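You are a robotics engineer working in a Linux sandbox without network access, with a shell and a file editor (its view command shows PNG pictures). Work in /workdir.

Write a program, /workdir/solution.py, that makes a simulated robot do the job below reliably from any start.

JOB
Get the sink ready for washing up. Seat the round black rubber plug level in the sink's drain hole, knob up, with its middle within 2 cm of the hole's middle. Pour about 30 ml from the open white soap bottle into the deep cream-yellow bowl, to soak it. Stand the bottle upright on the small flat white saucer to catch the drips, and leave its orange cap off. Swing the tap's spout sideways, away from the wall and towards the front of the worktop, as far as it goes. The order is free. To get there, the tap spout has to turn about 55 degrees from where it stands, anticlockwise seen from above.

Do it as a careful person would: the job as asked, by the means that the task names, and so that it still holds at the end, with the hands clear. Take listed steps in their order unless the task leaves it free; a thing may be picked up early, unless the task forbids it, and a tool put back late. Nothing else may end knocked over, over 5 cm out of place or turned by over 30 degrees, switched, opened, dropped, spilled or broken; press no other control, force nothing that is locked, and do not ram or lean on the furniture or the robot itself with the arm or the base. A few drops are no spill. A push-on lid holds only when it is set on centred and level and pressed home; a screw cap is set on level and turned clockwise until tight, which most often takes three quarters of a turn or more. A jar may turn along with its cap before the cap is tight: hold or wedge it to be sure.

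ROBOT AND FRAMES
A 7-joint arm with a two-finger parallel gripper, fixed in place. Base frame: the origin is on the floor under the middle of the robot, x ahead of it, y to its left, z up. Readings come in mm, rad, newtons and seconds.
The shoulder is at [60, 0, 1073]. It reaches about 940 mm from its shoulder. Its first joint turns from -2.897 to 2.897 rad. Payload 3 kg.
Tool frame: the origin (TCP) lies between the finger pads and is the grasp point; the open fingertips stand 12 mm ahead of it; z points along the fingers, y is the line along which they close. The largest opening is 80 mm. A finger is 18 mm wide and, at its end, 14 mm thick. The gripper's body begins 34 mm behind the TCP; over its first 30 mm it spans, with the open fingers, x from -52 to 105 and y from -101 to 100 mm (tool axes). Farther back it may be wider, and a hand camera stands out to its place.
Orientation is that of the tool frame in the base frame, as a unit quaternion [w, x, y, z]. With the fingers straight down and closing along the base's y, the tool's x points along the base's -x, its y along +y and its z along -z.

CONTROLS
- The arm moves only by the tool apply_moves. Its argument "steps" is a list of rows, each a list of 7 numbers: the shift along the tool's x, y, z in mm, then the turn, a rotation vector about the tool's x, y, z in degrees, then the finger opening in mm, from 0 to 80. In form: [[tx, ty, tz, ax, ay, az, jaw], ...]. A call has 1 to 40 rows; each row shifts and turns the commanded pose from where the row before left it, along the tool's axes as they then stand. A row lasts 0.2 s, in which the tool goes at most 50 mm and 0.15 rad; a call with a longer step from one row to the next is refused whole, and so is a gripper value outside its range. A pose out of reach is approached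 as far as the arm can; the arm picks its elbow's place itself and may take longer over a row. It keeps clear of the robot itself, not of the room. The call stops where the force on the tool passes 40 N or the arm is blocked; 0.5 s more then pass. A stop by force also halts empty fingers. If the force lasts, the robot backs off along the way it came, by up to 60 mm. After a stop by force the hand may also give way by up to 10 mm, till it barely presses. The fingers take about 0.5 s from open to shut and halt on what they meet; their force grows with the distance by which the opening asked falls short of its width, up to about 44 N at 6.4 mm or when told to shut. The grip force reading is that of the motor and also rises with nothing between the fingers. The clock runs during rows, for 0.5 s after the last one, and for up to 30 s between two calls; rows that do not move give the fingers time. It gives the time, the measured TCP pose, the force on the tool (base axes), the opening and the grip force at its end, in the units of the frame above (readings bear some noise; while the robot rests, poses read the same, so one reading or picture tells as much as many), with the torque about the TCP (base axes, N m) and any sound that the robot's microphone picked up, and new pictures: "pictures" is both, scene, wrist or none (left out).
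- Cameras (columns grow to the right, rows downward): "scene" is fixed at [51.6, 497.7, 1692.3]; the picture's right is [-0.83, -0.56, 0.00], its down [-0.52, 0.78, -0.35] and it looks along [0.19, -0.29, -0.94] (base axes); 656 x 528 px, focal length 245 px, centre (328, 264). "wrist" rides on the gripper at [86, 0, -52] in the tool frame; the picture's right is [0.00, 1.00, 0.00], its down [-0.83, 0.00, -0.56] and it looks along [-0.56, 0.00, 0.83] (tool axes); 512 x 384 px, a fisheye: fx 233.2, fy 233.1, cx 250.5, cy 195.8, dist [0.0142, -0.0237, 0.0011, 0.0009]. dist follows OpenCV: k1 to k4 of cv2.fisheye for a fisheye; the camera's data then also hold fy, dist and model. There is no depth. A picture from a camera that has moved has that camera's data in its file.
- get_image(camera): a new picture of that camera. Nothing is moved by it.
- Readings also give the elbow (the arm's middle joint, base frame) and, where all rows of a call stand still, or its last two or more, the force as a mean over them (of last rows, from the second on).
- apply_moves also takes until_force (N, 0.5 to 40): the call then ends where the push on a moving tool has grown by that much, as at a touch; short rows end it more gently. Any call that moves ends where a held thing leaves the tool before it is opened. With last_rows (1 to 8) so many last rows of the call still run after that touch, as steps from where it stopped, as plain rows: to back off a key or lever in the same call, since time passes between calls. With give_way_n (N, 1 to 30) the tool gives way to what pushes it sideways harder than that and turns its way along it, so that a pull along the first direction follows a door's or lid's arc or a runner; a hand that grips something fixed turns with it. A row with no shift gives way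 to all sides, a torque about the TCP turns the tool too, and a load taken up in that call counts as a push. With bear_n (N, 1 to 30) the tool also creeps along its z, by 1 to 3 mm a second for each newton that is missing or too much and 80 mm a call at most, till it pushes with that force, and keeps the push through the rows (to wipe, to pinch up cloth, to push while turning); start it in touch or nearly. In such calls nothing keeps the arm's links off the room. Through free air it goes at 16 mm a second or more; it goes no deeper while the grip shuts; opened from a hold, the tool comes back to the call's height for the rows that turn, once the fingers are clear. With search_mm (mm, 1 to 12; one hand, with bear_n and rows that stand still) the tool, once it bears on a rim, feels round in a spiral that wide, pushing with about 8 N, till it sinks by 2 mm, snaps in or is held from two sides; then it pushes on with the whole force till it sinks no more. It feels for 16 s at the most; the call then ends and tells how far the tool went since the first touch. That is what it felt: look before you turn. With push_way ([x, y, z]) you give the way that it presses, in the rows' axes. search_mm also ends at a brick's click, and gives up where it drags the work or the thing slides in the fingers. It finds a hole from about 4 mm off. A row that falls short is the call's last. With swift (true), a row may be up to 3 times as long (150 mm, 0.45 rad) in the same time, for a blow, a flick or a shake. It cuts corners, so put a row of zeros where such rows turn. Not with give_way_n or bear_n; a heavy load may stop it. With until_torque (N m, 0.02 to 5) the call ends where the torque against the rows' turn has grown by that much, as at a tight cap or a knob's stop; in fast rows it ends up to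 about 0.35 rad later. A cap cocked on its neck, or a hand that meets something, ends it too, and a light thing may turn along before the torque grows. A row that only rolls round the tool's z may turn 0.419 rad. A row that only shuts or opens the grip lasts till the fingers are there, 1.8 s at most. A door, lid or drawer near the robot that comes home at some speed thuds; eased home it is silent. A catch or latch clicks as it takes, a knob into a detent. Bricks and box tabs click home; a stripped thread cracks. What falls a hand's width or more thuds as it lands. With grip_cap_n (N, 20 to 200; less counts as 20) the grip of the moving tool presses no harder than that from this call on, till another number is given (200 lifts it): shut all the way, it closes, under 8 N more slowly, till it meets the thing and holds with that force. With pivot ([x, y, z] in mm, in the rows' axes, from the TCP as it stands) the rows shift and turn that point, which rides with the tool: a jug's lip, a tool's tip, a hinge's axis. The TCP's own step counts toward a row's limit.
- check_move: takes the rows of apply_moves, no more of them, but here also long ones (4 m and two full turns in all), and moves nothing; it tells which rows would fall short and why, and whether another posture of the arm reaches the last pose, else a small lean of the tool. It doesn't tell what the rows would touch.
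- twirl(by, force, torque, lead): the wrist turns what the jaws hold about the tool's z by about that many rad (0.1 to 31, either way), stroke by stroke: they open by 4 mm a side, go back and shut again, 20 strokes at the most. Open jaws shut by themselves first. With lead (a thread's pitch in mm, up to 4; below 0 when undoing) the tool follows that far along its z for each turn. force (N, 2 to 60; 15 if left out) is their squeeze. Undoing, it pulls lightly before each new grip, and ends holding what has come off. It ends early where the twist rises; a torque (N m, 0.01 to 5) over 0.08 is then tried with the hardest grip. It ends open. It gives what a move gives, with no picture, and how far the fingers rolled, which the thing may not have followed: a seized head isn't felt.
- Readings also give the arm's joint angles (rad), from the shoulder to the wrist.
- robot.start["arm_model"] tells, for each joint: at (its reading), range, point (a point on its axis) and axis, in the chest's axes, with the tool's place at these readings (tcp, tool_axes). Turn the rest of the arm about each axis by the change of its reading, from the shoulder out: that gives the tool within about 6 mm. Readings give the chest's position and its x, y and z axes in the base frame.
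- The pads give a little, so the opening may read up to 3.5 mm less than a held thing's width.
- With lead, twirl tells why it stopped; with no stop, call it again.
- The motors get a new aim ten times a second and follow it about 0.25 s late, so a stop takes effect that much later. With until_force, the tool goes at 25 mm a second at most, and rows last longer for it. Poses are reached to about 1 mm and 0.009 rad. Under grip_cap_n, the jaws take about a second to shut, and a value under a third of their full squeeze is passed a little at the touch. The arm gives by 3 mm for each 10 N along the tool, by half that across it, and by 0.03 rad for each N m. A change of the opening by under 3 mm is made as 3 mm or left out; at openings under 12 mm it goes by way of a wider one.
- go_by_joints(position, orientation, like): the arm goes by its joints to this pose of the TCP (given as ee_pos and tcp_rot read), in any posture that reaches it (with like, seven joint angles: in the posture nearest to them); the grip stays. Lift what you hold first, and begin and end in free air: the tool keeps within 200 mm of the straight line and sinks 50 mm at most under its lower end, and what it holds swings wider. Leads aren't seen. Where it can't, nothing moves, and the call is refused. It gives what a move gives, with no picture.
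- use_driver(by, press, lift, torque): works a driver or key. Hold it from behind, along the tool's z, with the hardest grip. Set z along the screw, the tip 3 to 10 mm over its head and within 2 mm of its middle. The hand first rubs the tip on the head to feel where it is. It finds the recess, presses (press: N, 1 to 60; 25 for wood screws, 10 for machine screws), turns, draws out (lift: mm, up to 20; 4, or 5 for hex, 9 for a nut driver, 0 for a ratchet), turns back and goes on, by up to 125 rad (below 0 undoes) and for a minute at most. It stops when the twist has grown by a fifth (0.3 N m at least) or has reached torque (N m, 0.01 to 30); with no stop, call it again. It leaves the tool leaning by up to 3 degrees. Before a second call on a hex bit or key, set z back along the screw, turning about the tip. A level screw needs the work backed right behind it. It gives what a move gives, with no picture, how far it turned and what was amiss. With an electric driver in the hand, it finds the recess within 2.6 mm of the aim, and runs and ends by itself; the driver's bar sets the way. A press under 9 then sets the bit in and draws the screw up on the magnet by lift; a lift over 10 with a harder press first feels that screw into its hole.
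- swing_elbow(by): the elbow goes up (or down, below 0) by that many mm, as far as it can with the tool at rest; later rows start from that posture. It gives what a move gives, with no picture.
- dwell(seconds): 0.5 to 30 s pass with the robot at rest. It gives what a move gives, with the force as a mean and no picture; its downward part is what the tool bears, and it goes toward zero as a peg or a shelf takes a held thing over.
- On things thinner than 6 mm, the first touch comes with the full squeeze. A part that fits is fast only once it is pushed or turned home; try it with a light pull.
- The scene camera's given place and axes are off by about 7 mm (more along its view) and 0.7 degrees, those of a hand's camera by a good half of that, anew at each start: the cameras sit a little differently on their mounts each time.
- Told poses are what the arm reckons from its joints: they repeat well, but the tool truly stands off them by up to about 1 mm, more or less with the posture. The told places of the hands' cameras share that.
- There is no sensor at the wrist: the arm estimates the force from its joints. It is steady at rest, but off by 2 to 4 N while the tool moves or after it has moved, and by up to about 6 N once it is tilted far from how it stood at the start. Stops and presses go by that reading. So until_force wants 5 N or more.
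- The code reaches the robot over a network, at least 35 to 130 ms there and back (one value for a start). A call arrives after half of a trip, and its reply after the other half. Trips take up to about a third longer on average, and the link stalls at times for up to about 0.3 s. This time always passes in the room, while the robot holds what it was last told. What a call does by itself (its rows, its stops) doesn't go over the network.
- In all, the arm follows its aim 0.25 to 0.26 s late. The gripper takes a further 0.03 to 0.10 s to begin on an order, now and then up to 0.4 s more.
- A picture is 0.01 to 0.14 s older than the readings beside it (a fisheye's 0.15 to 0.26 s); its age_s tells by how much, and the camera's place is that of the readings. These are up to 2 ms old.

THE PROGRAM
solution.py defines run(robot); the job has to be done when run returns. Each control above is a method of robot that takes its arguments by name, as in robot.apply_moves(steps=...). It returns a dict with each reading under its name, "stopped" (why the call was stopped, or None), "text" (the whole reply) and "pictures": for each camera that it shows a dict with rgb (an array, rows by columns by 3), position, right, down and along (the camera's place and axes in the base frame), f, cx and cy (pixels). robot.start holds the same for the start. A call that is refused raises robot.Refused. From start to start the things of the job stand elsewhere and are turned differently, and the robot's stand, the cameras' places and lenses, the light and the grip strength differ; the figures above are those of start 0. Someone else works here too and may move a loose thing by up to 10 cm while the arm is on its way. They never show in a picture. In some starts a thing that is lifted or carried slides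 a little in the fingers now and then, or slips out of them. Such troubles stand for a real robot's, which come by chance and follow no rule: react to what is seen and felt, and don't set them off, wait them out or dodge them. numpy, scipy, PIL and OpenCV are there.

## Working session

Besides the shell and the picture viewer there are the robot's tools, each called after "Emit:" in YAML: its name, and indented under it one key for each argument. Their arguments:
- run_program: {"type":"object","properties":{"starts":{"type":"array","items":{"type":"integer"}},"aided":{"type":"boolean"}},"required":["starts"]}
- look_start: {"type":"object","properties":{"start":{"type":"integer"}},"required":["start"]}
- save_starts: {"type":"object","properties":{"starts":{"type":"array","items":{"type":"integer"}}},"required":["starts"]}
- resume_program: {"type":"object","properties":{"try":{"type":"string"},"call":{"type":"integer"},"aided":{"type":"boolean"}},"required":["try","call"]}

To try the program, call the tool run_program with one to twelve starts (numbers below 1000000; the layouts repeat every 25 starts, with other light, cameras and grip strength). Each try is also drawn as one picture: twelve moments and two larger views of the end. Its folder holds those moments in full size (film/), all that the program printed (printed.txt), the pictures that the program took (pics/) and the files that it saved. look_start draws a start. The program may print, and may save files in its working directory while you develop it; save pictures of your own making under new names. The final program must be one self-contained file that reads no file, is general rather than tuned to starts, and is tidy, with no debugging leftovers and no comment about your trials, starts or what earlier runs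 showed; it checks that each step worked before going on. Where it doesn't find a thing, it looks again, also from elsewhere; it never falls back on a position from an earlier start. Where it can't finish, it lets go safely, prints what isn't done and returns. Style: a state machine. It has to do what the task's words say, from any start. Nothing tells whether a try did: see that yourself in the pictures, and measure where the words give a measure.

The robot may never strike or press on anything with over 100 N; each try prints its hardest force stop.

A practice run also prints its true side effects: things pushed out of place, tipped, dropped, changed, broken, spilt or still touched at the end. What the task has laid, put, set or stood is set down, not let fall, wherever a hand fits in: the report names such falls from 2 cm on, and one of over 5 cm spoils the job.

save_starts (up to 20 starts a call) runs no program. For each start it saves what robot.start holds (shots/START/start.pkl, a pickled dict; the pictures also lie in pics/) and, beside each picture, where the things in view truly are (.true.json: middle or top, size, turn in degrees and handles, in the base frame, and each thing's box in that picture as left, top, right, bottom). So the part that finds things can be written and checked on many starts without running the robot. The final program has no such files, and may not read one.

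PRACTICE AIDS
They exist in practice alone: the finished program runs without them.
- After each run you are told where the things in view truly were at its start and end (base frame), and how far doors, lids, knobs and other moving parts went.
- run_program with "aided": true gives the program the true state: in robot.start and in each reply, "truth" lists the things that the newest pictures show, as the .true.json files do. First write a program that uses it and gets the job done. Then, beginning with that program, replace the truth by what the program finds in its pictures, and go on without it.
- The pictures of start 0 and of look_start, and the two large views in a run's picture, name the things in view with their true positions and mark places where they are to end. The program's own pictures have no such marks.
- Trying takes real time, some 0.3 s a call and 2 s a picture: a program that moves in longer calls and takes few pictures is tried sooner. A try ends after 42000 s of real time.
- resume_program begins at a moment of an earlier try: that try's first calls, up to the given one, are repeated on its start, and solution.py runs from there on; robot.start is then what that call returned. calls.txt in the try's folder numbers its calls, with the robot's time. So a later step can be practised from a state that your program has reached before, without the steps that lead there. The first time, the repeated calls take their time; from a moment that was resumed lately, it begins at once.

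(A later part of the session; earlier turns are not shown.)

```bash
cd /workdir; mkdir -p tools view; cat > tools/summ.py <<'E'
import pickle, json, numpy as np
for s in range(40):
    d=pickle.load(open(f'shots/{s}/start.pkl','rb'))
    t=json.load(open(f'shots/{s}/pics/000_scene.true.json'))['things']
    t2=json.load(open(f'shots/{s}/pics/000_wrist.true.json'))['things']
    T={x['name']:x for x in t2}; T.update({x['name']:x for x in t})
    print(s,'ee',d['ee_pos'],d['tcp_rot'],'chest',d['chest position'],'cam',d['pictures']['scene']['position'],d['pictures']['scene']['f'],d['pictures']['scene']['rgb'].shape, d['pictures']['wrist']['f'])
    for n,x in T.items():
        print('    ',n,{k:v for k,v in x.items() if k not in('name','moves','axis','tilt')})
E
python3 tools/summ.py | cut -c1-230 | head -190
```

```text
0 ee [45.9, 451.8, 1352.4] [0.0, 0.0, 1.0, 0.0] chest [0.1, -0.0, 1073.0] cam [  51.6  497.7 1692.3] 245.3 (528, 656, 3) 233.2
     sink plug {'centre': [419.0, 446.0, 915.0], 'size': [64.0, 64.0, 27.0], 'yaw': -13.0, 'foot_top_z': [902.0, 929.0], 'handles': [[419.0, 446.0, 924.0]], 'box': [235, 265, 254, 283]}
     kitchen sink bowl {'top': [223.0, 608.0, 749.0], 'size': [260.0, 270.0], 'yaw': -135.0}
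     dish soap bottle {'centre': [551.0, 311.0, 996.0], 'size': [60.0, 60.0, 188.0], 'yaw': 132.0, 'foot_top_z': [902.0, 1090.0], 'box': [214, 190, 249, 233]}
     yellow cereal bowl {'centre': [442.0, 234.0, 932.0], 'size': [140.0, 140.0, 59.0], 'yaw': -136.0, 'foot_top_z': [902.0, 961.0], 'box': [254, 199, 295, 236]}
     saucer {'centre': [722.0, 33.0, 912.0], 'size': [124.0, 124.0, 24.0], 'yaw': -152.0, 'foot_top_z': [900.0, 924.0], 'box': [236, 140, 267, 164]}
     tap spout {'centre': [395.0, 608.0, 1085.0], 'handles': [[382.0, 608.0, 1113.0]], 'pivot': [472.0, 607.0, 1002.0], 'now': 20.0, 'shut_open': [-10.0, 75.0], 'box': [160, 288, 236, 341]}
1 ee [414.7, 244.1, 1306.9] [0.0, 0.0, 1.0, 0.0] chest [0.1, 0.1, 1073.1] cam [  54.   500.3 1692.9] 248.4 (528, 656, 3) 233.2
     sink plug {'centre': [335.0, 324.0, 915.0], 'size': [64.0, 64.0, 27.0], 'yaw': -60.0, 'foot_top_z': [902.0, 929.0], 'handles': [[335.0, 324.0, 924.0]], 'box': [378, 302, 398, 322]}
     kitchen sink bowl {'top': [223.0, 608.0, 749.0], 'size': [260.0, 270.0], 'yaw': -135.0}
     dish soap bottle {'centre': [550.0, 484.0, 996.0], 'size': [60.0, 60.0, 188.0], 'yaw': 104.0, 'foot_top_z': [902.0, 1090.0], 'box': [333, 218, 352, 260]}
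     yellow cereal bowl {'centre': [478.0, 192.0, 932.0], 'size': [140.0, 140.0, 59.0], 'yaw': -106.0, 'foot_top_z': [902.0, 961.0], 'box': [407, 250, 450, 287]}
     saucer {'centre': [629.0, -33.0, 912.0], 'size': [124.0, 124.0, 24.0], 'yaw': -154.0, 'foot_top_z': [900.0, 924.0], 'box': [463, 227, 498, 255]}
     tap spout {'centre': [395.0, 608.0, 1085.0], 'handles': [[382.0, 608.0, 1113.0]], 'pivot': [472.0, 607.0, 1002.0], 'now': 20.0, 'shut_open': [-10.0, 75.0], 'box': [288, 239, 307, 315]}
     kitchen tap lever {'centre': [465.0, 537.0, 1000.0], 'handles': [[461.0, 484.0, 1006.0]], 'pivot': [467.0, 557.0, 991.0], 'now': -0.0, 'shut_open': [0.0, 28.0], 'box': [314, 253, 349, 267]}
2 ee [85.8, 401.8, 1374.6] [0.0, 0.0, 1.0, 0.0] chest [-0.1, -0.1, 1073.1] cam [ 219.2  499.6 1691.9] 258.4 (528, 656, 3) 233.2
     sink plug {'centre': [432.0, 532.0, 915.0], 'size': [64.0, 64.0, 27.0], 'yaw': 61.0, 'foot_top_z': [902.0, 929.0], 'handles': [[432.0, 532.0, 924.0]], 'box': [295, 351, 317, 374]}
     kitchen sink bowl {'top': [223.0, 679.0, 749.0], 'size': [260.0, 270.0], 'yaw': -135.0}
     dish soap bottle {'centre': [573.0, 521.0, 996.0], 'size': [60.0, 60.0, 188.0], 'yaw': 51.0, 'foot_top_z': [902.0, 1090.0], 'box': [258, 395, 291, 450]}
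     yellow cereal bowl {'centre': [431.0, 303.0, 932.0], 'size': [140.0, 140.0, 59.0], 'yaw': 162.0, 'foot_top_z': [902.0, 961.0], 'box': [206, 304, 257, 355]}
     saucer {'centre': [669.0, 33.0, 912.0], 'size': [124.0, 124.0, 24.0], 'yaw': 152.0, 'foot_top_z': [900.0, 924.0], 'box': [92, 338, 136, 383]}
     tap spout {'centre': [395.0, 678.0, 1085.0], 'handles': [[382.0, 678.0, 1113.0]], 'pivot': [472.0, 678.0, 1002.0], 'now': 20.0, 'shut_open': [-10.0, 75.0], 'box': [343, 342, 390, 435]}
3 ee [393.7, 168.1, 1376.5] [0.0, 0.0, 1.0, -0.001] chest [0.0, 0.1, 1073.1] cam [ 401.5 -646.6 1532.8] 219.8 (528, 656, 3) 233.2
     sink plug {'centre': [559.0, -175.0, 915.0], 'size': [64.0, 64.0, 27.0], 'yaw': -135.0, 'foot_top_z': [902.0, 929.0], 'handles': [[559.0, -175.0, 924.0]], 'box': [307, 215, 325, 229]}
     kitchen sink bowl {'top': [638.0, 122.0, 749.0], 'size': [260.0, 270.0], 'yaw': -180.0}
     dish soap bottle {'centre': [693.0, -360.0, 996.0], 'size': [60.0, 60.0, 188.0], 'yaw': -51.0, 'foot_top_z': [902.0, 1090.0], 'box': [365, 209, 394, 258]}
     yellow cereal bowl {'centre': [550.0, -370.0, 932.0], 'size': [140.0, 140.0, 59.0], 'yaw': 180.0, 'foot_top_z': [902.0, 961.0], 'box': [313, 240, 360, 281]}
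     saucer {'centre': [516.0, -793.0, 912.0], 'size': [124.0, 124.0, 24.0], 'yaw': -122.0, 'foot_top_z': [900.0, 924.0], 'box': [370, 391, 425, 458]}
     tap spout {'centre': [759.0, 1.0, 1085.0], 'handles': [[750.0, 10.0, 1113.0]], 'pivot': [813.0, -54.0, 1002.0], 'now': 20.0, 'shut_open': [-10.0, 75.0], 'box': [318, 111, 375, 162]}
4 ee [371.8, 195.5, 1348.1] [0.0, 0.0, 1.0, 0.0] chest [0.1, 0.1, 1073.0] cam [  54.3  498.6 1533.3] 219.8 (528, 656, 3) 233.2
     sink plug {'centre': [477.0, 312.0, 915.0], 'size': [64.0, 64.0, 27.0], 'yaw': 142.0, 'foot_top_z': [902.0, 929.0], 'handles': [[477.0, 312.0, 924.0]], 'box': [331, 247, 348, 262]}
     kitchen sink bowl {'top': [223.0, 537.0, 749.0], 'size': [260.0, 270.0], 'yaw': -135.0}
     dish soap bottle {'centre': [515.0, 461.0, 996.0], 'size': [60.0, 60.0, 188.0], 'yaw': 164.0, 'foot_top_z': [902.0, 1090.0], 'box': [283, 216, 305, 264]}
     yellow cereal bowl {'centre': [523.0, 122.0, 932.0], 'size': [140.0, 140.0, 59.0], 'yaw': -176.0, 'foot_top_z': [902.0, 961.0], 'box': [365, 209, 404, 240]}
     saucer {'centre': [797.0, -26.0, 912.0], 'size': [124.0, 124.0, 24.0], 'yaw': -132.0, 'foot_top_z': [900.0, 924.0], 'box': [371, 172, 398, 189]}
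     tap spout {'centre': [395.0, 537.0, 1085.0], 'handles': [[382.0, 537.0, 1113.0]], 'pivot': [472.0, 537.0, 1002.0], 'now': 20.0, 'shut_open': [-10.0, 75.0], 'box': [261, 235, 290, 315]}
5 ee [262.7, 426.3, 1374.3] [0.0, 0.0, 1.0, 0.0] chest [-0.1, -0.0, 1073.0] cam [ 400.  -492.7 1696.4] 263.6 (528, 656, 3) 233.2
     sink plug {'centre': [242.0, 533.0, 915.0], 'size': [64.0, 64.0, 27.0], 'yaw': 33.0, 'foot_top_z': [902.0, 929.0], 'handles': [[242.0, 533.0, 924.0]], 'box': [287, 311, 300, 320]}
     kitchen sink bowl {'top': [82.0, 750.0, 749.0], 'size': [260.0, 270.0], 'yaw': -135.0}
     dish soap bottle {'centre': [483.0, 538.0, 996.0], 'size': [60.0, 60.0, 188.0], 'yaw': 41.0, 'foot_top_z': [902.0, 1090.0], 'box': [338, 281, 351, 320]}
     yellow cereal bowl {'centre': [397.0, 368.0, 932.0], 'size': [140.0, 140.0, 59.0], 'yaw': 123.0, 'foot_top_z': [902.0, 961.0], 'box': [309, 320, 342, 347]}
     saucer {'centre': [610.0, 103.0, 912.0], 'size': [124.0, 124.0, 24.0], 'yaw': -162.0, 'foot_top_z': [900.0, 924.0], 'box': [370, 378, 408, 412]}
     tap spout {'centre': [253.0, 749.0, 1085.0], 'handles': [[240.0, 749.0, 1113.0]], 'pivot': [330.0, 749.0, 1002.0], 'now': 20.0, 'shut_open': [-10.0, 75.0], 'box': [277, 255, 316, 278]}
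6 ee [300.0, 358.8, 1303.3] [-0.001, 0.0, 1.0, 0.001] chest [-0.0, -0.1, 1072.9] cam [ 399.4  495.7 1533.1] 297.3 (528, 656, 3) 233.2
     sink plug {'centre': [606.0, 42.0, 915.0], 'size': [64.0, 64.0, 27.0], 'yaw': -22.0, 'foot_top_z': [902.0, 929.0], 'handles': [[606.0, 42.0, 924.0]], 'box': [216, 243, 242, 265]}
     kitchen sink bowl {'top': [588.0, 372.0, 749.0], 'size': [260.0, 270.0], 'yaw': -180.0}
     dish soap bottle {'centre': [729.0, 47.0, 996.0], 'size': [60.0, 60.0, 188.0], 'yaw': 129.0, 'foot_top_z': [902.0, 1090.0], 'box': [131, 206, 192, 271]}
     yellow cereal bowl {'centre': [598.0, -116.0, 932.0], 'size': [140.0, 140.0, 59.0], 'yaw': -57.0, 'foot_top_z': [902.0, 961.0], 'box': [202, 176, 254, 218]}
     saucer {'centre': [577.0, -538.0, 912.0], 'size': [124.0, 124.0, 24.0], 'yaw': -71.0, 'foot_top_z': [900.0, 924.0], 'box': [224, 106, 260, 128]}
     tap spout {'centre': [709.0, 251.0, 1085.0], 'handles': [[700.0, 260.0, 1113.0]], 'pivot': [763.0, 196.0, 1002.0], 'now': 20.0, 'shut_open': [-10.0, 75.0], 'box': [97, 274, 199, 363]}
7 ee [331.9, -353.9, 1378.2] [0.0, 0.0, 1.0, 0.0] chest [-0.0, 0.0, 1072.9] cam [  52.1 -647.8 1692.5] 219.8 (528, 656, 3) 233.2
     sink plug {'centre': [318.0, -496.0, 915.0], 'size': [64.0, 64.0, 27.0], 'yaw': 149.0, 'foot_top_z': [902.0, 929.0], 'handles': [[318.0, -496.0, 924.0]], 'box': [344, 261, 361, 277]}
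     kitchen sink bowl {'top': [608.0, -436.0, 749.0], 'size': [260.0, 270.0], 'yaw': 135.0}
     dish soap bottle {'centre': [400.0, -806.0, 996.0], 'size': [60.0, 60.0, 188.0], 'yaw': 116.0, 'foot_top_z': [902.0, 1090.0], 'box': [424, 300, 470, 325]}
     yellow cereal bowl {'centre': [205.0, -745.0, 932.0], 'size': [140.0, 140.0, 59.0], 'yaw': -125.0, 'foot_top_z': [902.0, 961.0], 'box': [363, 319, 409, 368]}
     saucer {'centre': [61.0, -919.0, 912.0], 'size': [124.0, 124.0, 24.0], 'yaw': 15.0, 'foot_top_z': [900.0, 924.0], 'box': [372, 402, 416, 454]}
     tap spout {'centre': [608.0, -607.0, 1085.0], 'handles': [[608.0, -594.0, 1113.0]], 'pivot': [607.0, -684.0, 1002.0], 'now': 20.0, 'shut_open': [-10.0, 75.0], 'box': [409, 189, 473, 247]}
     sink wall cupboard flap {'centre': [596.0, -477.0, 1719.0], 'handles': [[567.0, -448.0, 1564.0]], 'pivot': [920.0, -142.0, 1920.0], 'now': 0.0, 'shut_open': [0.0, 88.0], 'box': [520, 0, 656, 248]}
8 ee [341.8, 206.6, 1371.2] [0.0, 0.0, 1.0, 0.0] chest [0.1, -0.0, 1072.9] cam [ 223.7  496.3 1533.8] 219.8 (528, 656, 3) 233.2
     sink plug {'centre': [660.0, 424.0, 915.0], 'size': [64.0, 64.0, 27.0], 'yaw': -76.0, 'foot_top_z': [902.0, 929.0], 'handles': [[660.0, 424.0, 924.0]], 'box': [238, 297, 258, 315]}
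     kitchen sink bowl {'top': [436.0, 537.0, 749.0], 'size': [260.0, 270.0], 'yaw': -135.0}
     dish soap bottle {'centre': [759.0, 316.0, 996.0], 'size': [60.0, 60.0, 188.0], 'yaw': -5.0, 'foot_top_z': [902.0, 1090.0], 'box': [239, 228, 267, 276]}
     yellow cereal bowl {'centre': [645.0, 231.0, 932.0], 'size': [140.0, 140.0, 59.0], 'yaw': 48.0, 'foot_top_z': [902.0, 961.0], 'box': [275, 249, 316, 283]}
     saucer {'centre': [831.0, -4.0, 912.0], 'size': [124.0, 124.0, 24.0], 'yaw': 131.0, 'foot_top_z': [900.0, 924.0], 'box': [296, 209, 324, 227]}
     tap spout {'centre': [607.0, 537.0, 1085.0], 'handles': [[594.0, 537.0, 1113.0]], 'pivot': [684.0, 537.0, 1002.0], 'now': 20.0, 'shut_open': [-10.0, 75.0], 'box': [176, 288, 239, 364]}
9 ee [252.6, -460.4, 1332.1] [0.0, 0.002, 1.0, -0.002] chest [-0.0, 0.1, 1073.1] cam [ 400.8  643.7 1534.8] 254.6 (528, 656, 3) 233.2
     sink plug {'centre': [495.0, -288.0, 915.0], 'size': [64.0, 64.0, 27.0], 'yaw': 162.0, 'foot_top_z': [902.0, 929.0], 'handles': [[495.0, -288.0, 924.0]], 'box': [330, 234, 344, 244]}
     kitchen sink bowl {'top': [638.0, 72.0, 749.0], 'size': [260.0, 270.0], 'yaw': -180.0}
     dish soap bottle {'centre': [564.0, -175.0, 996.0], 'size': [60.0, 60.0, 188.0], 'yaw': 46.0, 'foot_top_z': [902.0, 1090.0], 'box': [308, 211, 324, 258]}
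     yellow cereal bowl {'centre': [641.0, -423.0, 932.0], 'size': [140.0, 140.0, 59.0], 'yaw': -176.0, 'foot_top_z': [902.0, 961.0], 'box': [295, 205, 325, 226]}
     saucer {'centre': [483.0, -781.0, 912.0], 'size': [124.0, 124.0, 24.0], 'yaw': -63.0, 'foot_top_z': [900.0, 924.0], 'box': [338, 187, 360, 197]}
     tap spout {'centre': [759.0, -49.0, 1085.0], 'handles': [[750.0, -40.0, 1113.0]], 'pivot': [813.0, -104.0, 1002.0], 'now': 20.0, 'shut_open': [-10.0, 75.0], 'box': [240, 213, 273, 267]}
10 ee [335.7, 349.2, 1383.3] [-0.001, 0.001, 1.0, 0.001] chest [-0.0, 0.0, 1072.9] cam [  54.6  500.5 1533.3] 219.8 (528, 656, 3) 233.2
     sink plug {'centre': [283.0, 414.0, 915.0], 'size': [64.0, 64.0, 27.0], 'yaw': 125.0, 'foot_top_z': [902.0, 929.0], 'handles': [[283.0, 414.0, 924.0]], 'box': [351, 316, 373, 338]}
     kitchen sink bowl {'top': [153.0, 679.0, 749.0], 'size': [260.0, 270.0], 'yaw': -135.0}
     dish soap bottle {'centre': [542.0, 508.0, 996.0], 'size': [60.0, 60.0, 188.0], 'yaw': 103.0, 'foot_top_z': [902.0, 1090.0], 'box': [329, 211, 348, 260]}
     yellow cereal bowl {'centre': [458.0, 317.0, 932.0], 'size': [140.0, 140.0, 59.0], 'yaw': -62.0, 'foot_top_z': [902.0, 961.0], 'box': [374, 251, 419, 290]}
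     saucer {'centre': [591.0, 52.0, 912.0], 'size': [124.0, 124.0, 24.0], 'yaw': -26.0, 'foot_top_z': [900.0, 924.0], 'box': [448, 237, 485, 265]}
     tap spout {'centre': [324.0, 678.0, 1085.0], 'handles': [[311.0, 678.0, 1113.0]], 'pivot': [401.0, 678.0, 1002.0], 'now': 20.0, 'shut_open': [-10.0, 75.0], 'box': [241, 246, 280, 334]}
11 ee [489.1, 37.4, 1289.4] [0.0, 0.0, 1.0, 0.0] chest [0.0, -0.3, 1073.0] cam [ 223.   498.1 1692.7] 288.1 (528, 656, 3) 233.2
     sink plug {'centre': [429.0, 313.0, 915.0], 'size': [64.0, 64.0, 27.0], 'yaw': -64.0, 'foot_top_z': [902.0, 929.0], 'handles': [[429.0, 313.0, 924.0]], 'box': [333, 286, 356, 308]}
     kitchen sink bowl {'top': [365.0, 608.0, 749.0], 'size': [260.0, 270.0], 'yaw': -135.0}
     dish soap bottle {'centre': [715.0, 326.0, 996.0], 'size': [60.0, 60.0, 188.0], 'yaw': -25.0, 'foot_top_z': [902.0, 1090.0], 'box': [274, 186, 299, 236]}
     yellow cereal bowl {'centre': [552.0, 231.0, 932.0], 'size': [140.0, 140.0, 59.0], 'yaw': -41.0, 'foot_top_z': [902.0, 961.0], 'box': [320, 222, 368, 265]}
     saucer {'centre': [897.0, -130.0, 912.0], 'size': [124.0, 124.0, 24.0], 'yaw': -177.0, 'foot_top_z': [900.0, 924.0], 'box': [352, 123, 385, 147]}
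     tap spout {'centre': [536.0, 608.0, 1085.0], 'handles': [[523.0, 608.0, 1113.0]], 'pivot': [613.0, 607.0, 1002.0], 'now': 20.0, 'shut_open': [-10.0, 75.0], 'box': [191, 273, 248, 356]}
12 ee [526.2, -66.8, 1310.6] [0.0, 0.0, 1.0, 0.0] chest [0.1, -0.1, 1073.0] cam [  52.7  496.4 1693.2] 255.7 (528, 656, 3) 233.2
     sink plug {'centre': [477.0, 385.0, 915.0], 'size': [64.0, 64.0, 27.0], 'yaw': -94.0, 'foot_top_z': [902.0, 929.0], 'handles': [[477.0, 385.0, 924.0]], 'box': [232, 299, 252, 318]}
     kitchen sink bowl {'top': [294.0, 537.0, 749.0], 'size': [260.0, 270.0], 'yaw': -135.0}
     dish soap bottle {'centre': [641.0, 457.0, 996.0], 'size': [60.0, 60.0, 188.0], 'yaw': -121.0, 'foot_top_z': [902.0, 1090.0], 'box': [155, 265, 201, 306]}
     yellow cereal bowl {'centre': [546.0, 156.0, 932.0], 'size': [140.0, 140.0, 59.0], 'yaw': -125.0, 'foot_top_z': [902.0, 961.0], 'box': [250, 229, 290, 262]}
     saucer {'centre': [891.0, -148.0, 912.0], 'size': [124.0, 124.0, 24.0], 'yaw': -35.0, 'foot_top_z': [900.0, 924.0], 'box': [248, 164, 274, 182]}
     tap spout {'centre': [465.0, 537.0, 1085.0], 'handles': [[452.0, 537.0, 1113.0]], 'pivot': [542.0, 537.0, 1002.0], 'now': 20.0, 'shut_open': [-10.0, 75.0], 'box': [154, 308, 226, 369]}
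13 ee [434.8, 216.6, 1307.8] [0.0, 0.0, 1.0, 0.0] chest [-0.0, -0.1, 1073.1] cam [ 222.6  496.6 1533.1] 219.8 (528, 656, 3) 233.2
     sink plug {'centre': [619.0, 413.0, 915.0], 'size': [64.0, 64.0, 27.0], 'yaw': 170.0, 'foot_top_z': [902.0, 929.0], 'handles': [[619.0, 413.0, 924.0]], 'box': [237, 274, 257, 290]}
     kitchen sink bowl {'top': [294.0, 608.0, 749.0], 'size': [260.0, 270.0], 'yaw': -135.0}
     dish soap bottle {'centre': [494.0, 461.0, 996.0], 'size': [60.0, 60.0, 188.0], 'yaw': -128.0, 'foot_top_z': [902.0, 1090.0], 'box': [235, 286, 273, 328]}
     yellow cereal bowl {'centre': [549.0, 269.0, 932.0], 'size': [140.0, 140.0, 59.0], 'yaw': 43.0, 'foot_top_z': [902.0, 961.0], 'box': [269, 238, 313, 276]}
     saucer {'centre': [650.0, 32.0, 912.0], 'size': [124.0, 124.0, 24.0], 'yaw': -33.0, 'foot_top_z': [900.0, 924.0], 'box': [300, 196, 332, 220]}
     tap spout {'centre': [465.0, 608.0, 1085.0], 'handles': [[452.0, 608.0, 1113.0]], 'pivot': [542.0, 607.0, 1002.0], 'now': 20.0, 'shut_open': [-10.0, 75.0], 'box': [165, 327, 251, 403]}
14 ee [397.6, 321.1, 1325.3] [0.0, -0.001, 1.0, 0.0] chest [0.1, -0.1, 1072.8] cam [  54.8  498.2 1533.7] 243.0 (528, 656, 3) 233.2
     sink plug {'centre': [409.0, 221.0, 915.0], 'size': [64.0, 64.0, 27.0], 'yaw': 52.0, 'foot_top_z': [902.0, 929.0], 'handles': [[409.0, 221.0, 924.0]], 'box': [361, 276, 381, 294]}
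     kitchen sink bowl {'top': [294.0, 537.0, 749.0], 'size': [260.0, 270.0], 'yaw': -135.0}
     dish soap bottle {'centre': [634.0, 278.0, 996.0], 'size': [60.0, 60.0, 188.0], 'yaw': 106.0, 'foot_top_z': [902.0, 1090.0], 'box': [320, 195, 338, 247]}
     yellow cereal bowl {'centre': [536.0, 132.0, 932.0], 'size': [140.0, 140.0, 59.0], 'yaw': -128.0, 'foot_top_z': [902.0, 961.0], 'box': [359, 224, 401, 258]}
     saucer {'centre': [763.0, -70.0, 912.0], 'size': [124.0, 124.0, 24.0], 'yaw': -80.0, 'foot_top_z': [900.0, 924.0], 'box': [381, 189, 411, 207]}
     tap spout {'centre': [465.0, 537.0, 1085.0], 'handles': [[452.0, 537.0, 1113.0]], 'pivot': [542.0, 537.0, 1002.0], 'now': 20.0, 'shut_open': [-10.0, 75.0], 'box': [243, 236, 274, 321]}
     kitchen tap lever {'centre': [536.0, 466.0, 1000.0], 'handles': [[531.0, 413.0, 1006.0]], 'pivot': [538.0, 486.0, 991.0], 'now': -0.0, 'shut_open': [0.0, 28.0], 'box': [268, 250, 307, 265]}
     sink wall cupboard flap {'centre': [335.0, 526.0, 1719.0], 'handles': [[307.0, 497.0, 1564.0]], 'pivot': [1.0, 849.0, 1920.0], 'now': 0.0, 'shut_open': [0.0, 88.0], 'box': [0, 0, 228, 27]}
15 ee [246.5, 310.1, 1289.8] [0.0, 0.0, 1.0, 0.0] chest [0.1, -0.0, 1072.8] cam [ 223.   497.8 1532.7] 307.9 (528, 656, 3) 233.2
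     sink plug {'centre': [567.0, 310.0, 915.0], 'size': [64.0, 64.0, 27.0], 'yaw': -82.0, 'foot_top_z': [902.0, 929.0], 'handles': [[567.0, 310.0, 924.0]], 'box': [297, 229, 323, 253]}
     kitchen sink bowl {'top': [400.0, 502.0, 749.0], 'size': [260.0, 270.0], 'yaw': -135.0}
     dish soap bottle {'centre': [663.0, 245.0, 996.0], 'size': [60.0, 60.0, 188.0], 'yaw': 116.0, 'foot_top_z': [902.0, 1090.0], 'box': [294, 140, 322, 212]}
     yellow cereal bowl {'centre': [646.0, 46.0, 932.0], 'size': [140.0, 140.0, 59.0], 'yaw': -45.0, 'foot_top_z': [902.0, 961.0], 'box': [350, 139, 405, 184]}
     saucer {'centre': [771.0, -146.0, 912.0], 'size': [124.0, 124.0, 24.0], 'yaw': 75.0, 'foot_top_z': [900.0, 924.0], 'box': [378, 103, 419, 131]}
     tap spout {'centre': [572.0, 502.0, 1085.0], 'handles': [[558.0, 502.0, 1113.0]], 'pivot': [648.0, 501.0, 1002.0], 'now': 20.0, 'shut_open': [-10.0, 75.0], 'box': [187, 204, 258, 310]}
16 ee [363.6, -321.6, 1307.1] [0.0, 0.001, 1.0, 0.0] chest [-0.0, -0.1, 1072.9] cam [ 400.7 -646.1 1532.9] 219.8 (528, 656, 3) 233.2
     sink plug {'centre': [620.0, -153.0, 915.0], 'size': [64.0, 64.0, 27.0], 'yaw': -101.0, 'foot_top_z': [902.0, 929.0], 'handles': [[620.0, -153.0, 924.0]], 'box': [360, 215, 377, 230]}
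     kitchen sink bowl {'top': [638.0, 72.0, 749.0], 'size': [260.0, 270.0], 'yaw': -180.0}
     dish soap bottle {'centre': [756.0, -366.0, 996.0], 'size': [60.0, 60.0, 188.0], 'yaw': 178.0, 'foot_top_z': [902.0, 1090.0], 'box': [417, 227, 463, 276]}
     yellow cereal bowl {'centre': [528.0, -416.0, 932.0], 'size': [140.0, 140.0, 59.0], 'yaw': 63.0, 'foot_top_z': [902.0, 961.0], 'box': [339, 264, 389, 311]}
     saucer {'centre': [493.0, -615.0, 912.0], 'size': [124.0, 124.0, 24.0], 'yaw': -36.0, 'foot_top_z': [900.0, 924.0], 'box': [343, 341, 393, 396]}
     tap spout {'centre': [759.0, -49.0, 1085.0], 'handles': [[750.0, -40.0, 1113.0]], 'pivot': [813.0, -104.0, 1002.0], 'now': 20.0, 'shut_open': [-10.0, 75.0], 'box': [374, 132, 437, 189]}
17 ee [489.6, 224.3, 1336.0] [0.0, -0.001, 1.0, 0.0] chest [-0.0, -0.0, 1073.1] cam [ 402.2  496.6 1533. ] 219.8 (528, 656, 3) 233.2
     sink plug {'centre': [537.0, 161.0, 915.0], 'size': [64.0, 64.0, 27.0], 'yaw': 173.0, 'foot_top_z': [902.0, 929.0], 'handles': [[537.0, 161.0, 924.0]], 'box': [340, 258, 359, 275]}
     kitchen sink bowl {'top': [588.0, 472.0, 749.0], 'size': [260.0, 270.0], 'yaw': -180.0}
     dish soap bottle {'centre': [662.0, 117.0, 996.0], 'size': [60.0, 60.0, 188.0], 'yaw': 30.0, 'foot_top_z': [902.0, 1090.0], 'box': [315, 197, 335, 247]}
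     yellow cereal bowl {'centre': [524.0, -6.0, 932.0], 'size': [140.0, 140.0, 59.0], 'yaw': 96.0, 'foot_top_z': [902.0, 961.0], 'box': [358, 209, 400, 244]}
     saucer {'centre': [517.0, -386.0, 912.0], 'size': [124.0, 124.0, 24.0], 'yaw': -26.0, 'foot_top_z': [900.0, 924.0], 'box': [404, 164, 434, 184]}
     tap spout {'centre': [709.0, 351.0, 1085.0], 'handles': [[700.0, 360.0, 1113.0]], 'pivot': [763.0, 296.0, 1002.0], 'now': 20.0, 'shut_open': [-10.0, 75.0], 'box': [247, 225, 272, 311]}
     kitchen tap lever {'centre': [708.0, 250.0, 1000.0], 'handles': [[668.0, 216.0, 1006.0]], 'pivot': [724.0, 263.0, 991.0], 'now': -0.0, 'shut_open': [0.0, 28.0], 'box': [275, 239, 314, 253]}
18 ee [508.4, 88.2, 1309.4] [0.001, -0.002, 1.0, 0.002] chest [-0.1, -0.1, 1073.1] cam [  54.7  500.6 1533.4] 219.8 (528, 656, 3) 233.2
     sink plug {'centre': [340.0, 387.0, 915.0], 'size': [64.0, 64.0, 27.0], 'yaw': 99.0, 'foot_top_z': [902.0, 929.0], 'handles': [[340.0, 387.0, 924.0]], 'box': [368, 304, 390, 325]}
     kitchen sink bowl {'top': [223.0, 608.0, 749.0], 'size': [260.0, 270.0], 'yaw': -135.0}
     dish soap bottle {'centre': [641.0, 258.0, 996.0], 'size': [60.0, 60.0, 188.0], 'yaw': 28.0, 'foot_top_z': [902.0, 1090.0], 'box': [405, 198, 438, 248]}
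     yellow cereal bowl {'centre': [463.0, 214.0, 932.0], 'size': [140.0, 140.0, 59.0], 'yaw': -60.0, 'foot_top_z': [902.0, 961.0], 'box': [416, 257, 465, 297]}
     saucer {'centre': [796.0, -85.0, 912.0], 'size': [124.0, 124.0, 24.0], 'yaw': 62.0, 'foot_top_z': [900.0, 924.0], 'box': [483, 208, 518, 230]}
     tap spout {'centre': [395.0, 608.0, 1085.0], 'handles': [[382.0, 608.0, 1113.0]], 'pivot': [472.0, 607.0, 1002.0], 'now': 20.0, 'shut_open': [-10.0, 75.0], 'box': [288, 228, 315, 312]}
19 ee [350.5, 334.9, 1383.7] [0.0, 0.001, 1.0, 0.0] chest [-0.0, -0.0, 1073.2] cam [  53.3  499.7 1692.6] 270.7 (528, 656, 3) 233.2
     sink plug {'centre': [435.0, 499.0, 915.0], 'size': [64.0, 64.0, 27.0], 'yaw': -69.0, 'foot_top_z': [902.0, 929.0], 'handles': [[435.0, 499.0, 924.0]], 'box': [301, 248, 321, 266]}
     kitchen sink bowl {'top': [82.0, 750.0, 749.0], 'size': [260.0, 270.0], 'yaw': -135.0}
     dish soap bottle {'centre': [496.0, 408.0, 996.0], 'size': [60.0, 60.0, 188.0], 'yaw': -160.0, 'foot_top_z': [902.0, 1090.0], 'box': [328, 200, 348, 246]}
     yellow cereal bowl {'centre': [367.0, 319.0, 932.0], 'size': [140.0, 140.0, 59.0], 'yaw': -90.0, 'foot_top_z': [902.0, 961.0], 'box': [348, 244, 395, 286]}
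     saucer {'centre': [657.0, 151.0, 912.0], 'size': [124.0, 124.0, 24.0], 'yaw': -127.0, 'foot_top_z': [900.0, 924.0], 'box': [385, 178, 420, 206]}
     tap spout {'centre': [253.0, 749.0, 1085.0], 'handles': [[240.0, 749.0, 1113.0]], 'pivot': [330.0, 749.0, 1002.0], 'now': 20.0, 'shut_open': [-10.0, 75.0], 'box': [191, 269, 226, 359]}
20 ee [368.1, 65.2, 1341.4] [0.0, 0.0, 1.0, 0.0] chest [0.0, -0.1, 1072.9] cam [ 221.5  497.5 1692.4] 219.8 (528, 656, 3) 233.2
     sink plug {'centre': [429.0, 494.0, 915.0], 'size': [64.0, 64.0, 27.0], 'yaw': -126.0, 'foot_top_z': [902.0, 929.0], 'handles': [[429.0, 494.0, 924.0]], 'box': [273, 306, 291, 324]}
     kitchen sink bowl {'top': [294.0, 679.0, 749.0], 'size': [260.0, 270.0], 'yaw': -135.0}
     dish soap bottle {'centre': [602.0, 626.0, 996.0], 'size': [60.0, 60.0, 188.0], 'yaw': 163.0, 'foot_top_z': [902.0, 1090.0], 'box': [181, 305, 227, 328]}
     yellow cereal bowl {'centre': [631.0, 351.0, 932.0], 'size': [140.0, 140.0, 59.0], 'yaw': 55.0, 'foot_top_z': [902.0, 961.0], 'box': [238, 232, 277, 267]}
     saucer {'centre': [803.0, 134.0, 912.0], 'size': [124.0, 124.0, 24.0], 'yaw': -37.0, 'foot_top_z': [900.0, 924.0], 'box': [247, 182, 276, 206]}
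     tap spout {'centre': [465.0, 678.0, 1085.0], 'handles': [[452.0, 678.0, 1113.0]], 'pivot': [542.0, 678.0, 1002.0], 'now': 20.0, 'shut_open': [-10.0, 75.0], 'box': [186, 337, 260, 389]}
21 ee [220.2, 363.5, 1300.0] [0.0, -0.001, 1.0, 0.0] chest [-0.0, 0.1, 1073.0] cam [ 222.6 -494.1 1695.1] 278.9 (528, 656, 3) 233.2
     sink plug {'centre': [376.0, 280.0, 915.0], 'size': [64.0, 64.0, 27.0], 'yaw': 129.0, 'foot_top_z': [902.0, 929.0], 'handles': [[376.0, 280.0, 924.0]], 'box': [278, 303, 295, 316]}
     kitchen sink bowl {'top': [223.0, 608.0, 749.0], 'size': [260.0, 270.0], 'yaw': -135.0}
     dish soap bottle {'centre': [584.0, 413.0, 996.0], 'size': [60.0, 60.0, 188.0], 'yaw': 130.0, 'foot_top_z': [902.0, 1090.0], 'box': [316, 239, 331, 281]}
     yellow cereal bowl {'centre': [496.0, 154.0, 932.0], 'size': [140.0, 140.0, 59.0], 'yaw': 139.0, 'foot_top_z': [902.0, 961.0], 'box': [308, 300, 347, 332]}
     saucer {'centre': [762.0, -44.0, 912.0], 'size': [124.0, 124.0, 24.0], 'yaw': 99.0, 'foot_top_z': [900.0, 924.0], 'box': [403, 325, 441, 355]}
     tap spout {'centre': [395.0, 608.0, 1085.0], 'handles': [[382.0, 608.0, 1113.0]], 'pivot': [472.0, 607.0, 1002.0], 'now': 20.0, 'shut_open': [-10.0, 75.0], 'box': [241, 220, 288, 252]}
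     kitchen tap lever {'centre': [465.0, 537.0, 1000.0], 'handles': [[460.0, 484.0, 1006.0]], 'pivot': [467.0, 557.0, 991.0], 'now': -0.0, 'shut_open': [0.0, 28.0], 'box': [283, 244, 293, 263]}
22 ee [469.2, 210.9, 1298.8] [0.0, 0.0, 1.0, 0.0] chest [0.1, 0.0, 1073.2] cam [  54.7  499.8 1533.3] 221.3 (528, 656, 3) 233.2
     sink plug {'centre': [515.0, 426.0, 915.0], 'size': [64.0, 64.0, 27.0], 'yaw': 43.0, 'foot_top_z': [902.0, 929.0], 'handles': [[515.0, 426.0, 924.0]], 'box': [334, 246, 352, 261]}
     kitchen sink bowl {'top': [223.0, 608.0, 749.0], 'size': [260.0, 270.0], 'yaw': -135.0}
     dish soap bottle {'centre': [587.0, 492.0, 996.0], 'size': [60.0, 60.0, 188.0], 'yaw': 38.0, 'foot_top_z': [902.0, 1090.0], 'box': [313, 195, 332, 245]}
     yellow cereal bowl {'centre': [505.0, 146.0, 932.0], 'size': [140.0, 140.0, 59.0], 'yaw': -130.0, 'foot_top_z': [902.0, 961.0], 'box': [406, 227, 449, 262]}
     saucer {'centre': [800.0, -34.0, 912.0], 'size': [124.0, 124.0, 24.0], 'yaw': -180.0, 'foot_top_z': [900.0, 924.0], 'box': [429, 183, 459, 202]}
     tap spout {'centre': [395.0, 608.0, 1085.0], 'handles': [[382.0, 608.0, 1113.0]], 'pivot': [472.0, 607.0, 1002.0], 'now': 20.0, 'shut_open': [-10.0, 75.0], 'box': [269, 226, 290, 310]}
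     kitchen tap lever {'centre': [465.0, 537.0, 1000.0], 'handles': [[461.0, 484.0, 1006.0]], 'pivot': [467.0, 557.0, 991.0], 'now': -0.0, 'shut_open': [0.0, 28.0], 'box': [298, 243, 335, 257]}
23 ee [378.8, -71.3, 1373.8] [0.0, -0.001, 1.0, 0.001] chest [0.1, 0.0, 1072.9] cam [  53.9  497.4 1693.3] 255.3 (528, 656, 3) 233.2
     sink plug {'centre': [455.0, 274.0, 915.0], 'size': [64.0, 64.0, 27.0], 'yaw': -178.0, 'foot_top_z': [902.0, 929.0], 'handles': [[455.0, 274.0, 924.0]], 'box': [309, 278, 327, 294]}
     kitchen sink bowl {'top': [294.0, 537.0, 749.0], 'size': [260.0, 270.0], 'yaw': -135.0}
     dish soap bottle {'centre': [695.0, 384.0, 996.0], 'size': [60.0, 60.0, 188.0], 'yaw': -127.0, 'foot_top_z': [902.0, 1090.0], 'box': [244, 217, 269, 260]}
     yellow cereal bowl {'centre': [575.0, 146.0, 932.0], 'size': [140.0, 140.0, 59.0], 'yaw': 123.0, 'foot_top_z': [902.0, 961.0], 'box': [311, 225, 348, 256]}
     saucer {'centre': [745.0, 48.0, 912.0], 'size': [124.0, 124.0, 24.0], 'yaw': -82.0, 'foot_top_z': [900.0, 924.0], 'box': [312, 200, 340, 221]}
     tap spout {'centre': [465.0, 537.0, 1085.0], 'handles': [[452.0, 537.0, 1113.0]], 'pivot': [542.0, 537.0, 1002.0], 'now': 20.0, 'shut_open': [-10.0, 75.0], 'box': [217, 272, 260, 344]}
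24 ee [283.7, 308.3, 1386.9] [0.0, 0.0, 1.0, 0.0] chest [0.1, 0.1, 1073.1] cam [  54.2  499.8 1533. ] 219.8 (528, 656, 3) 233.2
     sink plug {'centre': [407.0, 307.0, 915.0], 'size': [64.0, 64.0, 27.0], 'yaw': 176.0, 'foot_top_z': [902.0, 929.0], 'handles': [[407.0, 307.0, 924.0]], 'box': [372, 263, 392, 280]}
     kitchen sink bowl {'top': [223.0, 608.0, 749.0], 'size': [260.0, 270.0], 'yaw': -135.0}
     dish soap bottle {'centre': [585.0, 453.0, 996.0], 'size': [60.0, 60.0, 188.0], 'yaw': -120.0, 'foot_top_z': [902.0, 1090.0], 'box': [326, 188, 345, 238]}
     yellow cereal bowl {'centre': [576.0, 274.0, 932.0], 'size': [140.0, 140.0, 59.0], 'yaw': -123.0, 'foot_top_z': [902.0, 961.0], 'box': [366, 207, 406, 240]}
     saucer {'centre': [733.0, -123.0, 912.0], 'size': [124.0, 124.0, 24.0], 'yaw': 147.0, 'foot_top_z': [900.0, 924.0], 'box': [457, 185, 489, 206]}
     tap spout {'centre': [395.0, 608.0, 1085.0], 'handles': [[382.0, 608.0, 1113.0]], 'pivot': [472.0, 607.0, 1002.0], 'now': 20.0, 'shut_open': [-10.0, 75.0], 'box': [271, 220, 292, 303]}
     sink wall cupboard flap {'centre': [265.0, 596.0, 1719.0], 'handles': [[236.0, 567.0, 1564.0]], 'pivot': [-70.0, 920.0, 1920.0], 'now': 0.0, 'shut_open': [0.0, 88.0], 'box': [0, 0, 59, 9]}
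25 ee [230.7, 470.7, 1286.0] [-0.001, 0.0, 1.0, -0.001] chest [-0.0, 0.2, 1073.0] cam [ 397.4 -495.6 1693.7] 250.5 (528, 656, 3) 233.2
     sink plug {'centre': [419.0, 446.0, 915.0], 'size': [64.0, 64.0, 27.0], 'yaw': -13.0, 'foot_top_z': [902.0, 929.0], 'handles': [[419.0, 446.0, 924.0]], 'box': [431, 231, 446, 241]}
     kitchen sink bowl {'top': [223.0, 608.0, 749.0], 'size': [260.0, 270.0], 'yaw': -135.0}
     dish soap bottle {'centre': [552.0, 311.0, 996.0], 'size': [60.0, 60.0, 188.0], 'yaw': 132.0, 'foot_top_z': [902.0, 1090.0], 'box': [454, 232, 490, 274]}
     yellow cereal bowl {'centre': [442.0, 234.0, 932.0], 'size': [140.0, 140.0, 59.0], 'yaw': -136.0, 'foot_top_z': [902.0, 961.0], 'box': [415, 248, 453, 279]}
     saucer {'centre': [722.0, 33.0, 912.0], 'size': [124.0, 124.0, 24.0], 'yaw': -152.0, 'foot_top_z': [900.0, 924.0], 'box': [479, 328, 521, 367]}
     tap spout {'centre': [395.0, 608.0, 1085.0], 'handles': [[382.0, 608.0, 1113.0]], 'pivot': [472.0, 607.0, 1002.0], 'now': 20.0, 'shut_open': [-10.0, 75.0], 'box': [424, 166, 478, 205]}
```

```bash
cd /workdir; cat > tools/mont.py <<'E'
import sys, cv2, numpy as np
def mont(files,out,cols=3,scale=1.0,labels=None):
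    ims=[cv2.imread(f) if isinstance(f,str) else f for f in files]
    ims=[cv2.resize(i,None,fx=scale,fy=scale,interpolation=cv2.INTER_AREA if scale<1 else cv2.INTER_CUBIC) for i in ims]
    h=max(i.shape[0] for i in ims); w=max(i.shape[1] for i in ims)
    rows=(len(ims)+cols-1)//cols
    M=np.zeros((rows*h,cols*w,3),np.uint8)
    for k,i in enumerate(ims):
        r,c=divmod(k,cols); M[r*h:r*h+i.shape[0],c*w:c*w+i.shape[1]]=i
        cv2.putText(M,str(labels[k]) if labels else str(k),(c*w+4,r*h+16),0,0.55,(0,255,0),1)
    cv2.imwrite(out,M)
if __name__=='__main__':
    mont(sys.argv[4:],sys.argv[1],int(sys.argv[2]),float(sys.argv[3]),[f.split('/')[-1][:-4] for f in sys.argv[4:]])
E
python3 -c "
import sys; sys.path.insert(0,'tools')
from mont import mont
mont([f'shots/{s}/pics/000_scene.png' for s in range(1,10)],'view/a.png',3,0.9,list(range(1,10)))
mont([f'shots/{s}/pics/000_wrist.png' for s in range(1,10)],'view/b.png',3,1,list(range(1,10)))
"
```

```text
(no output)
```

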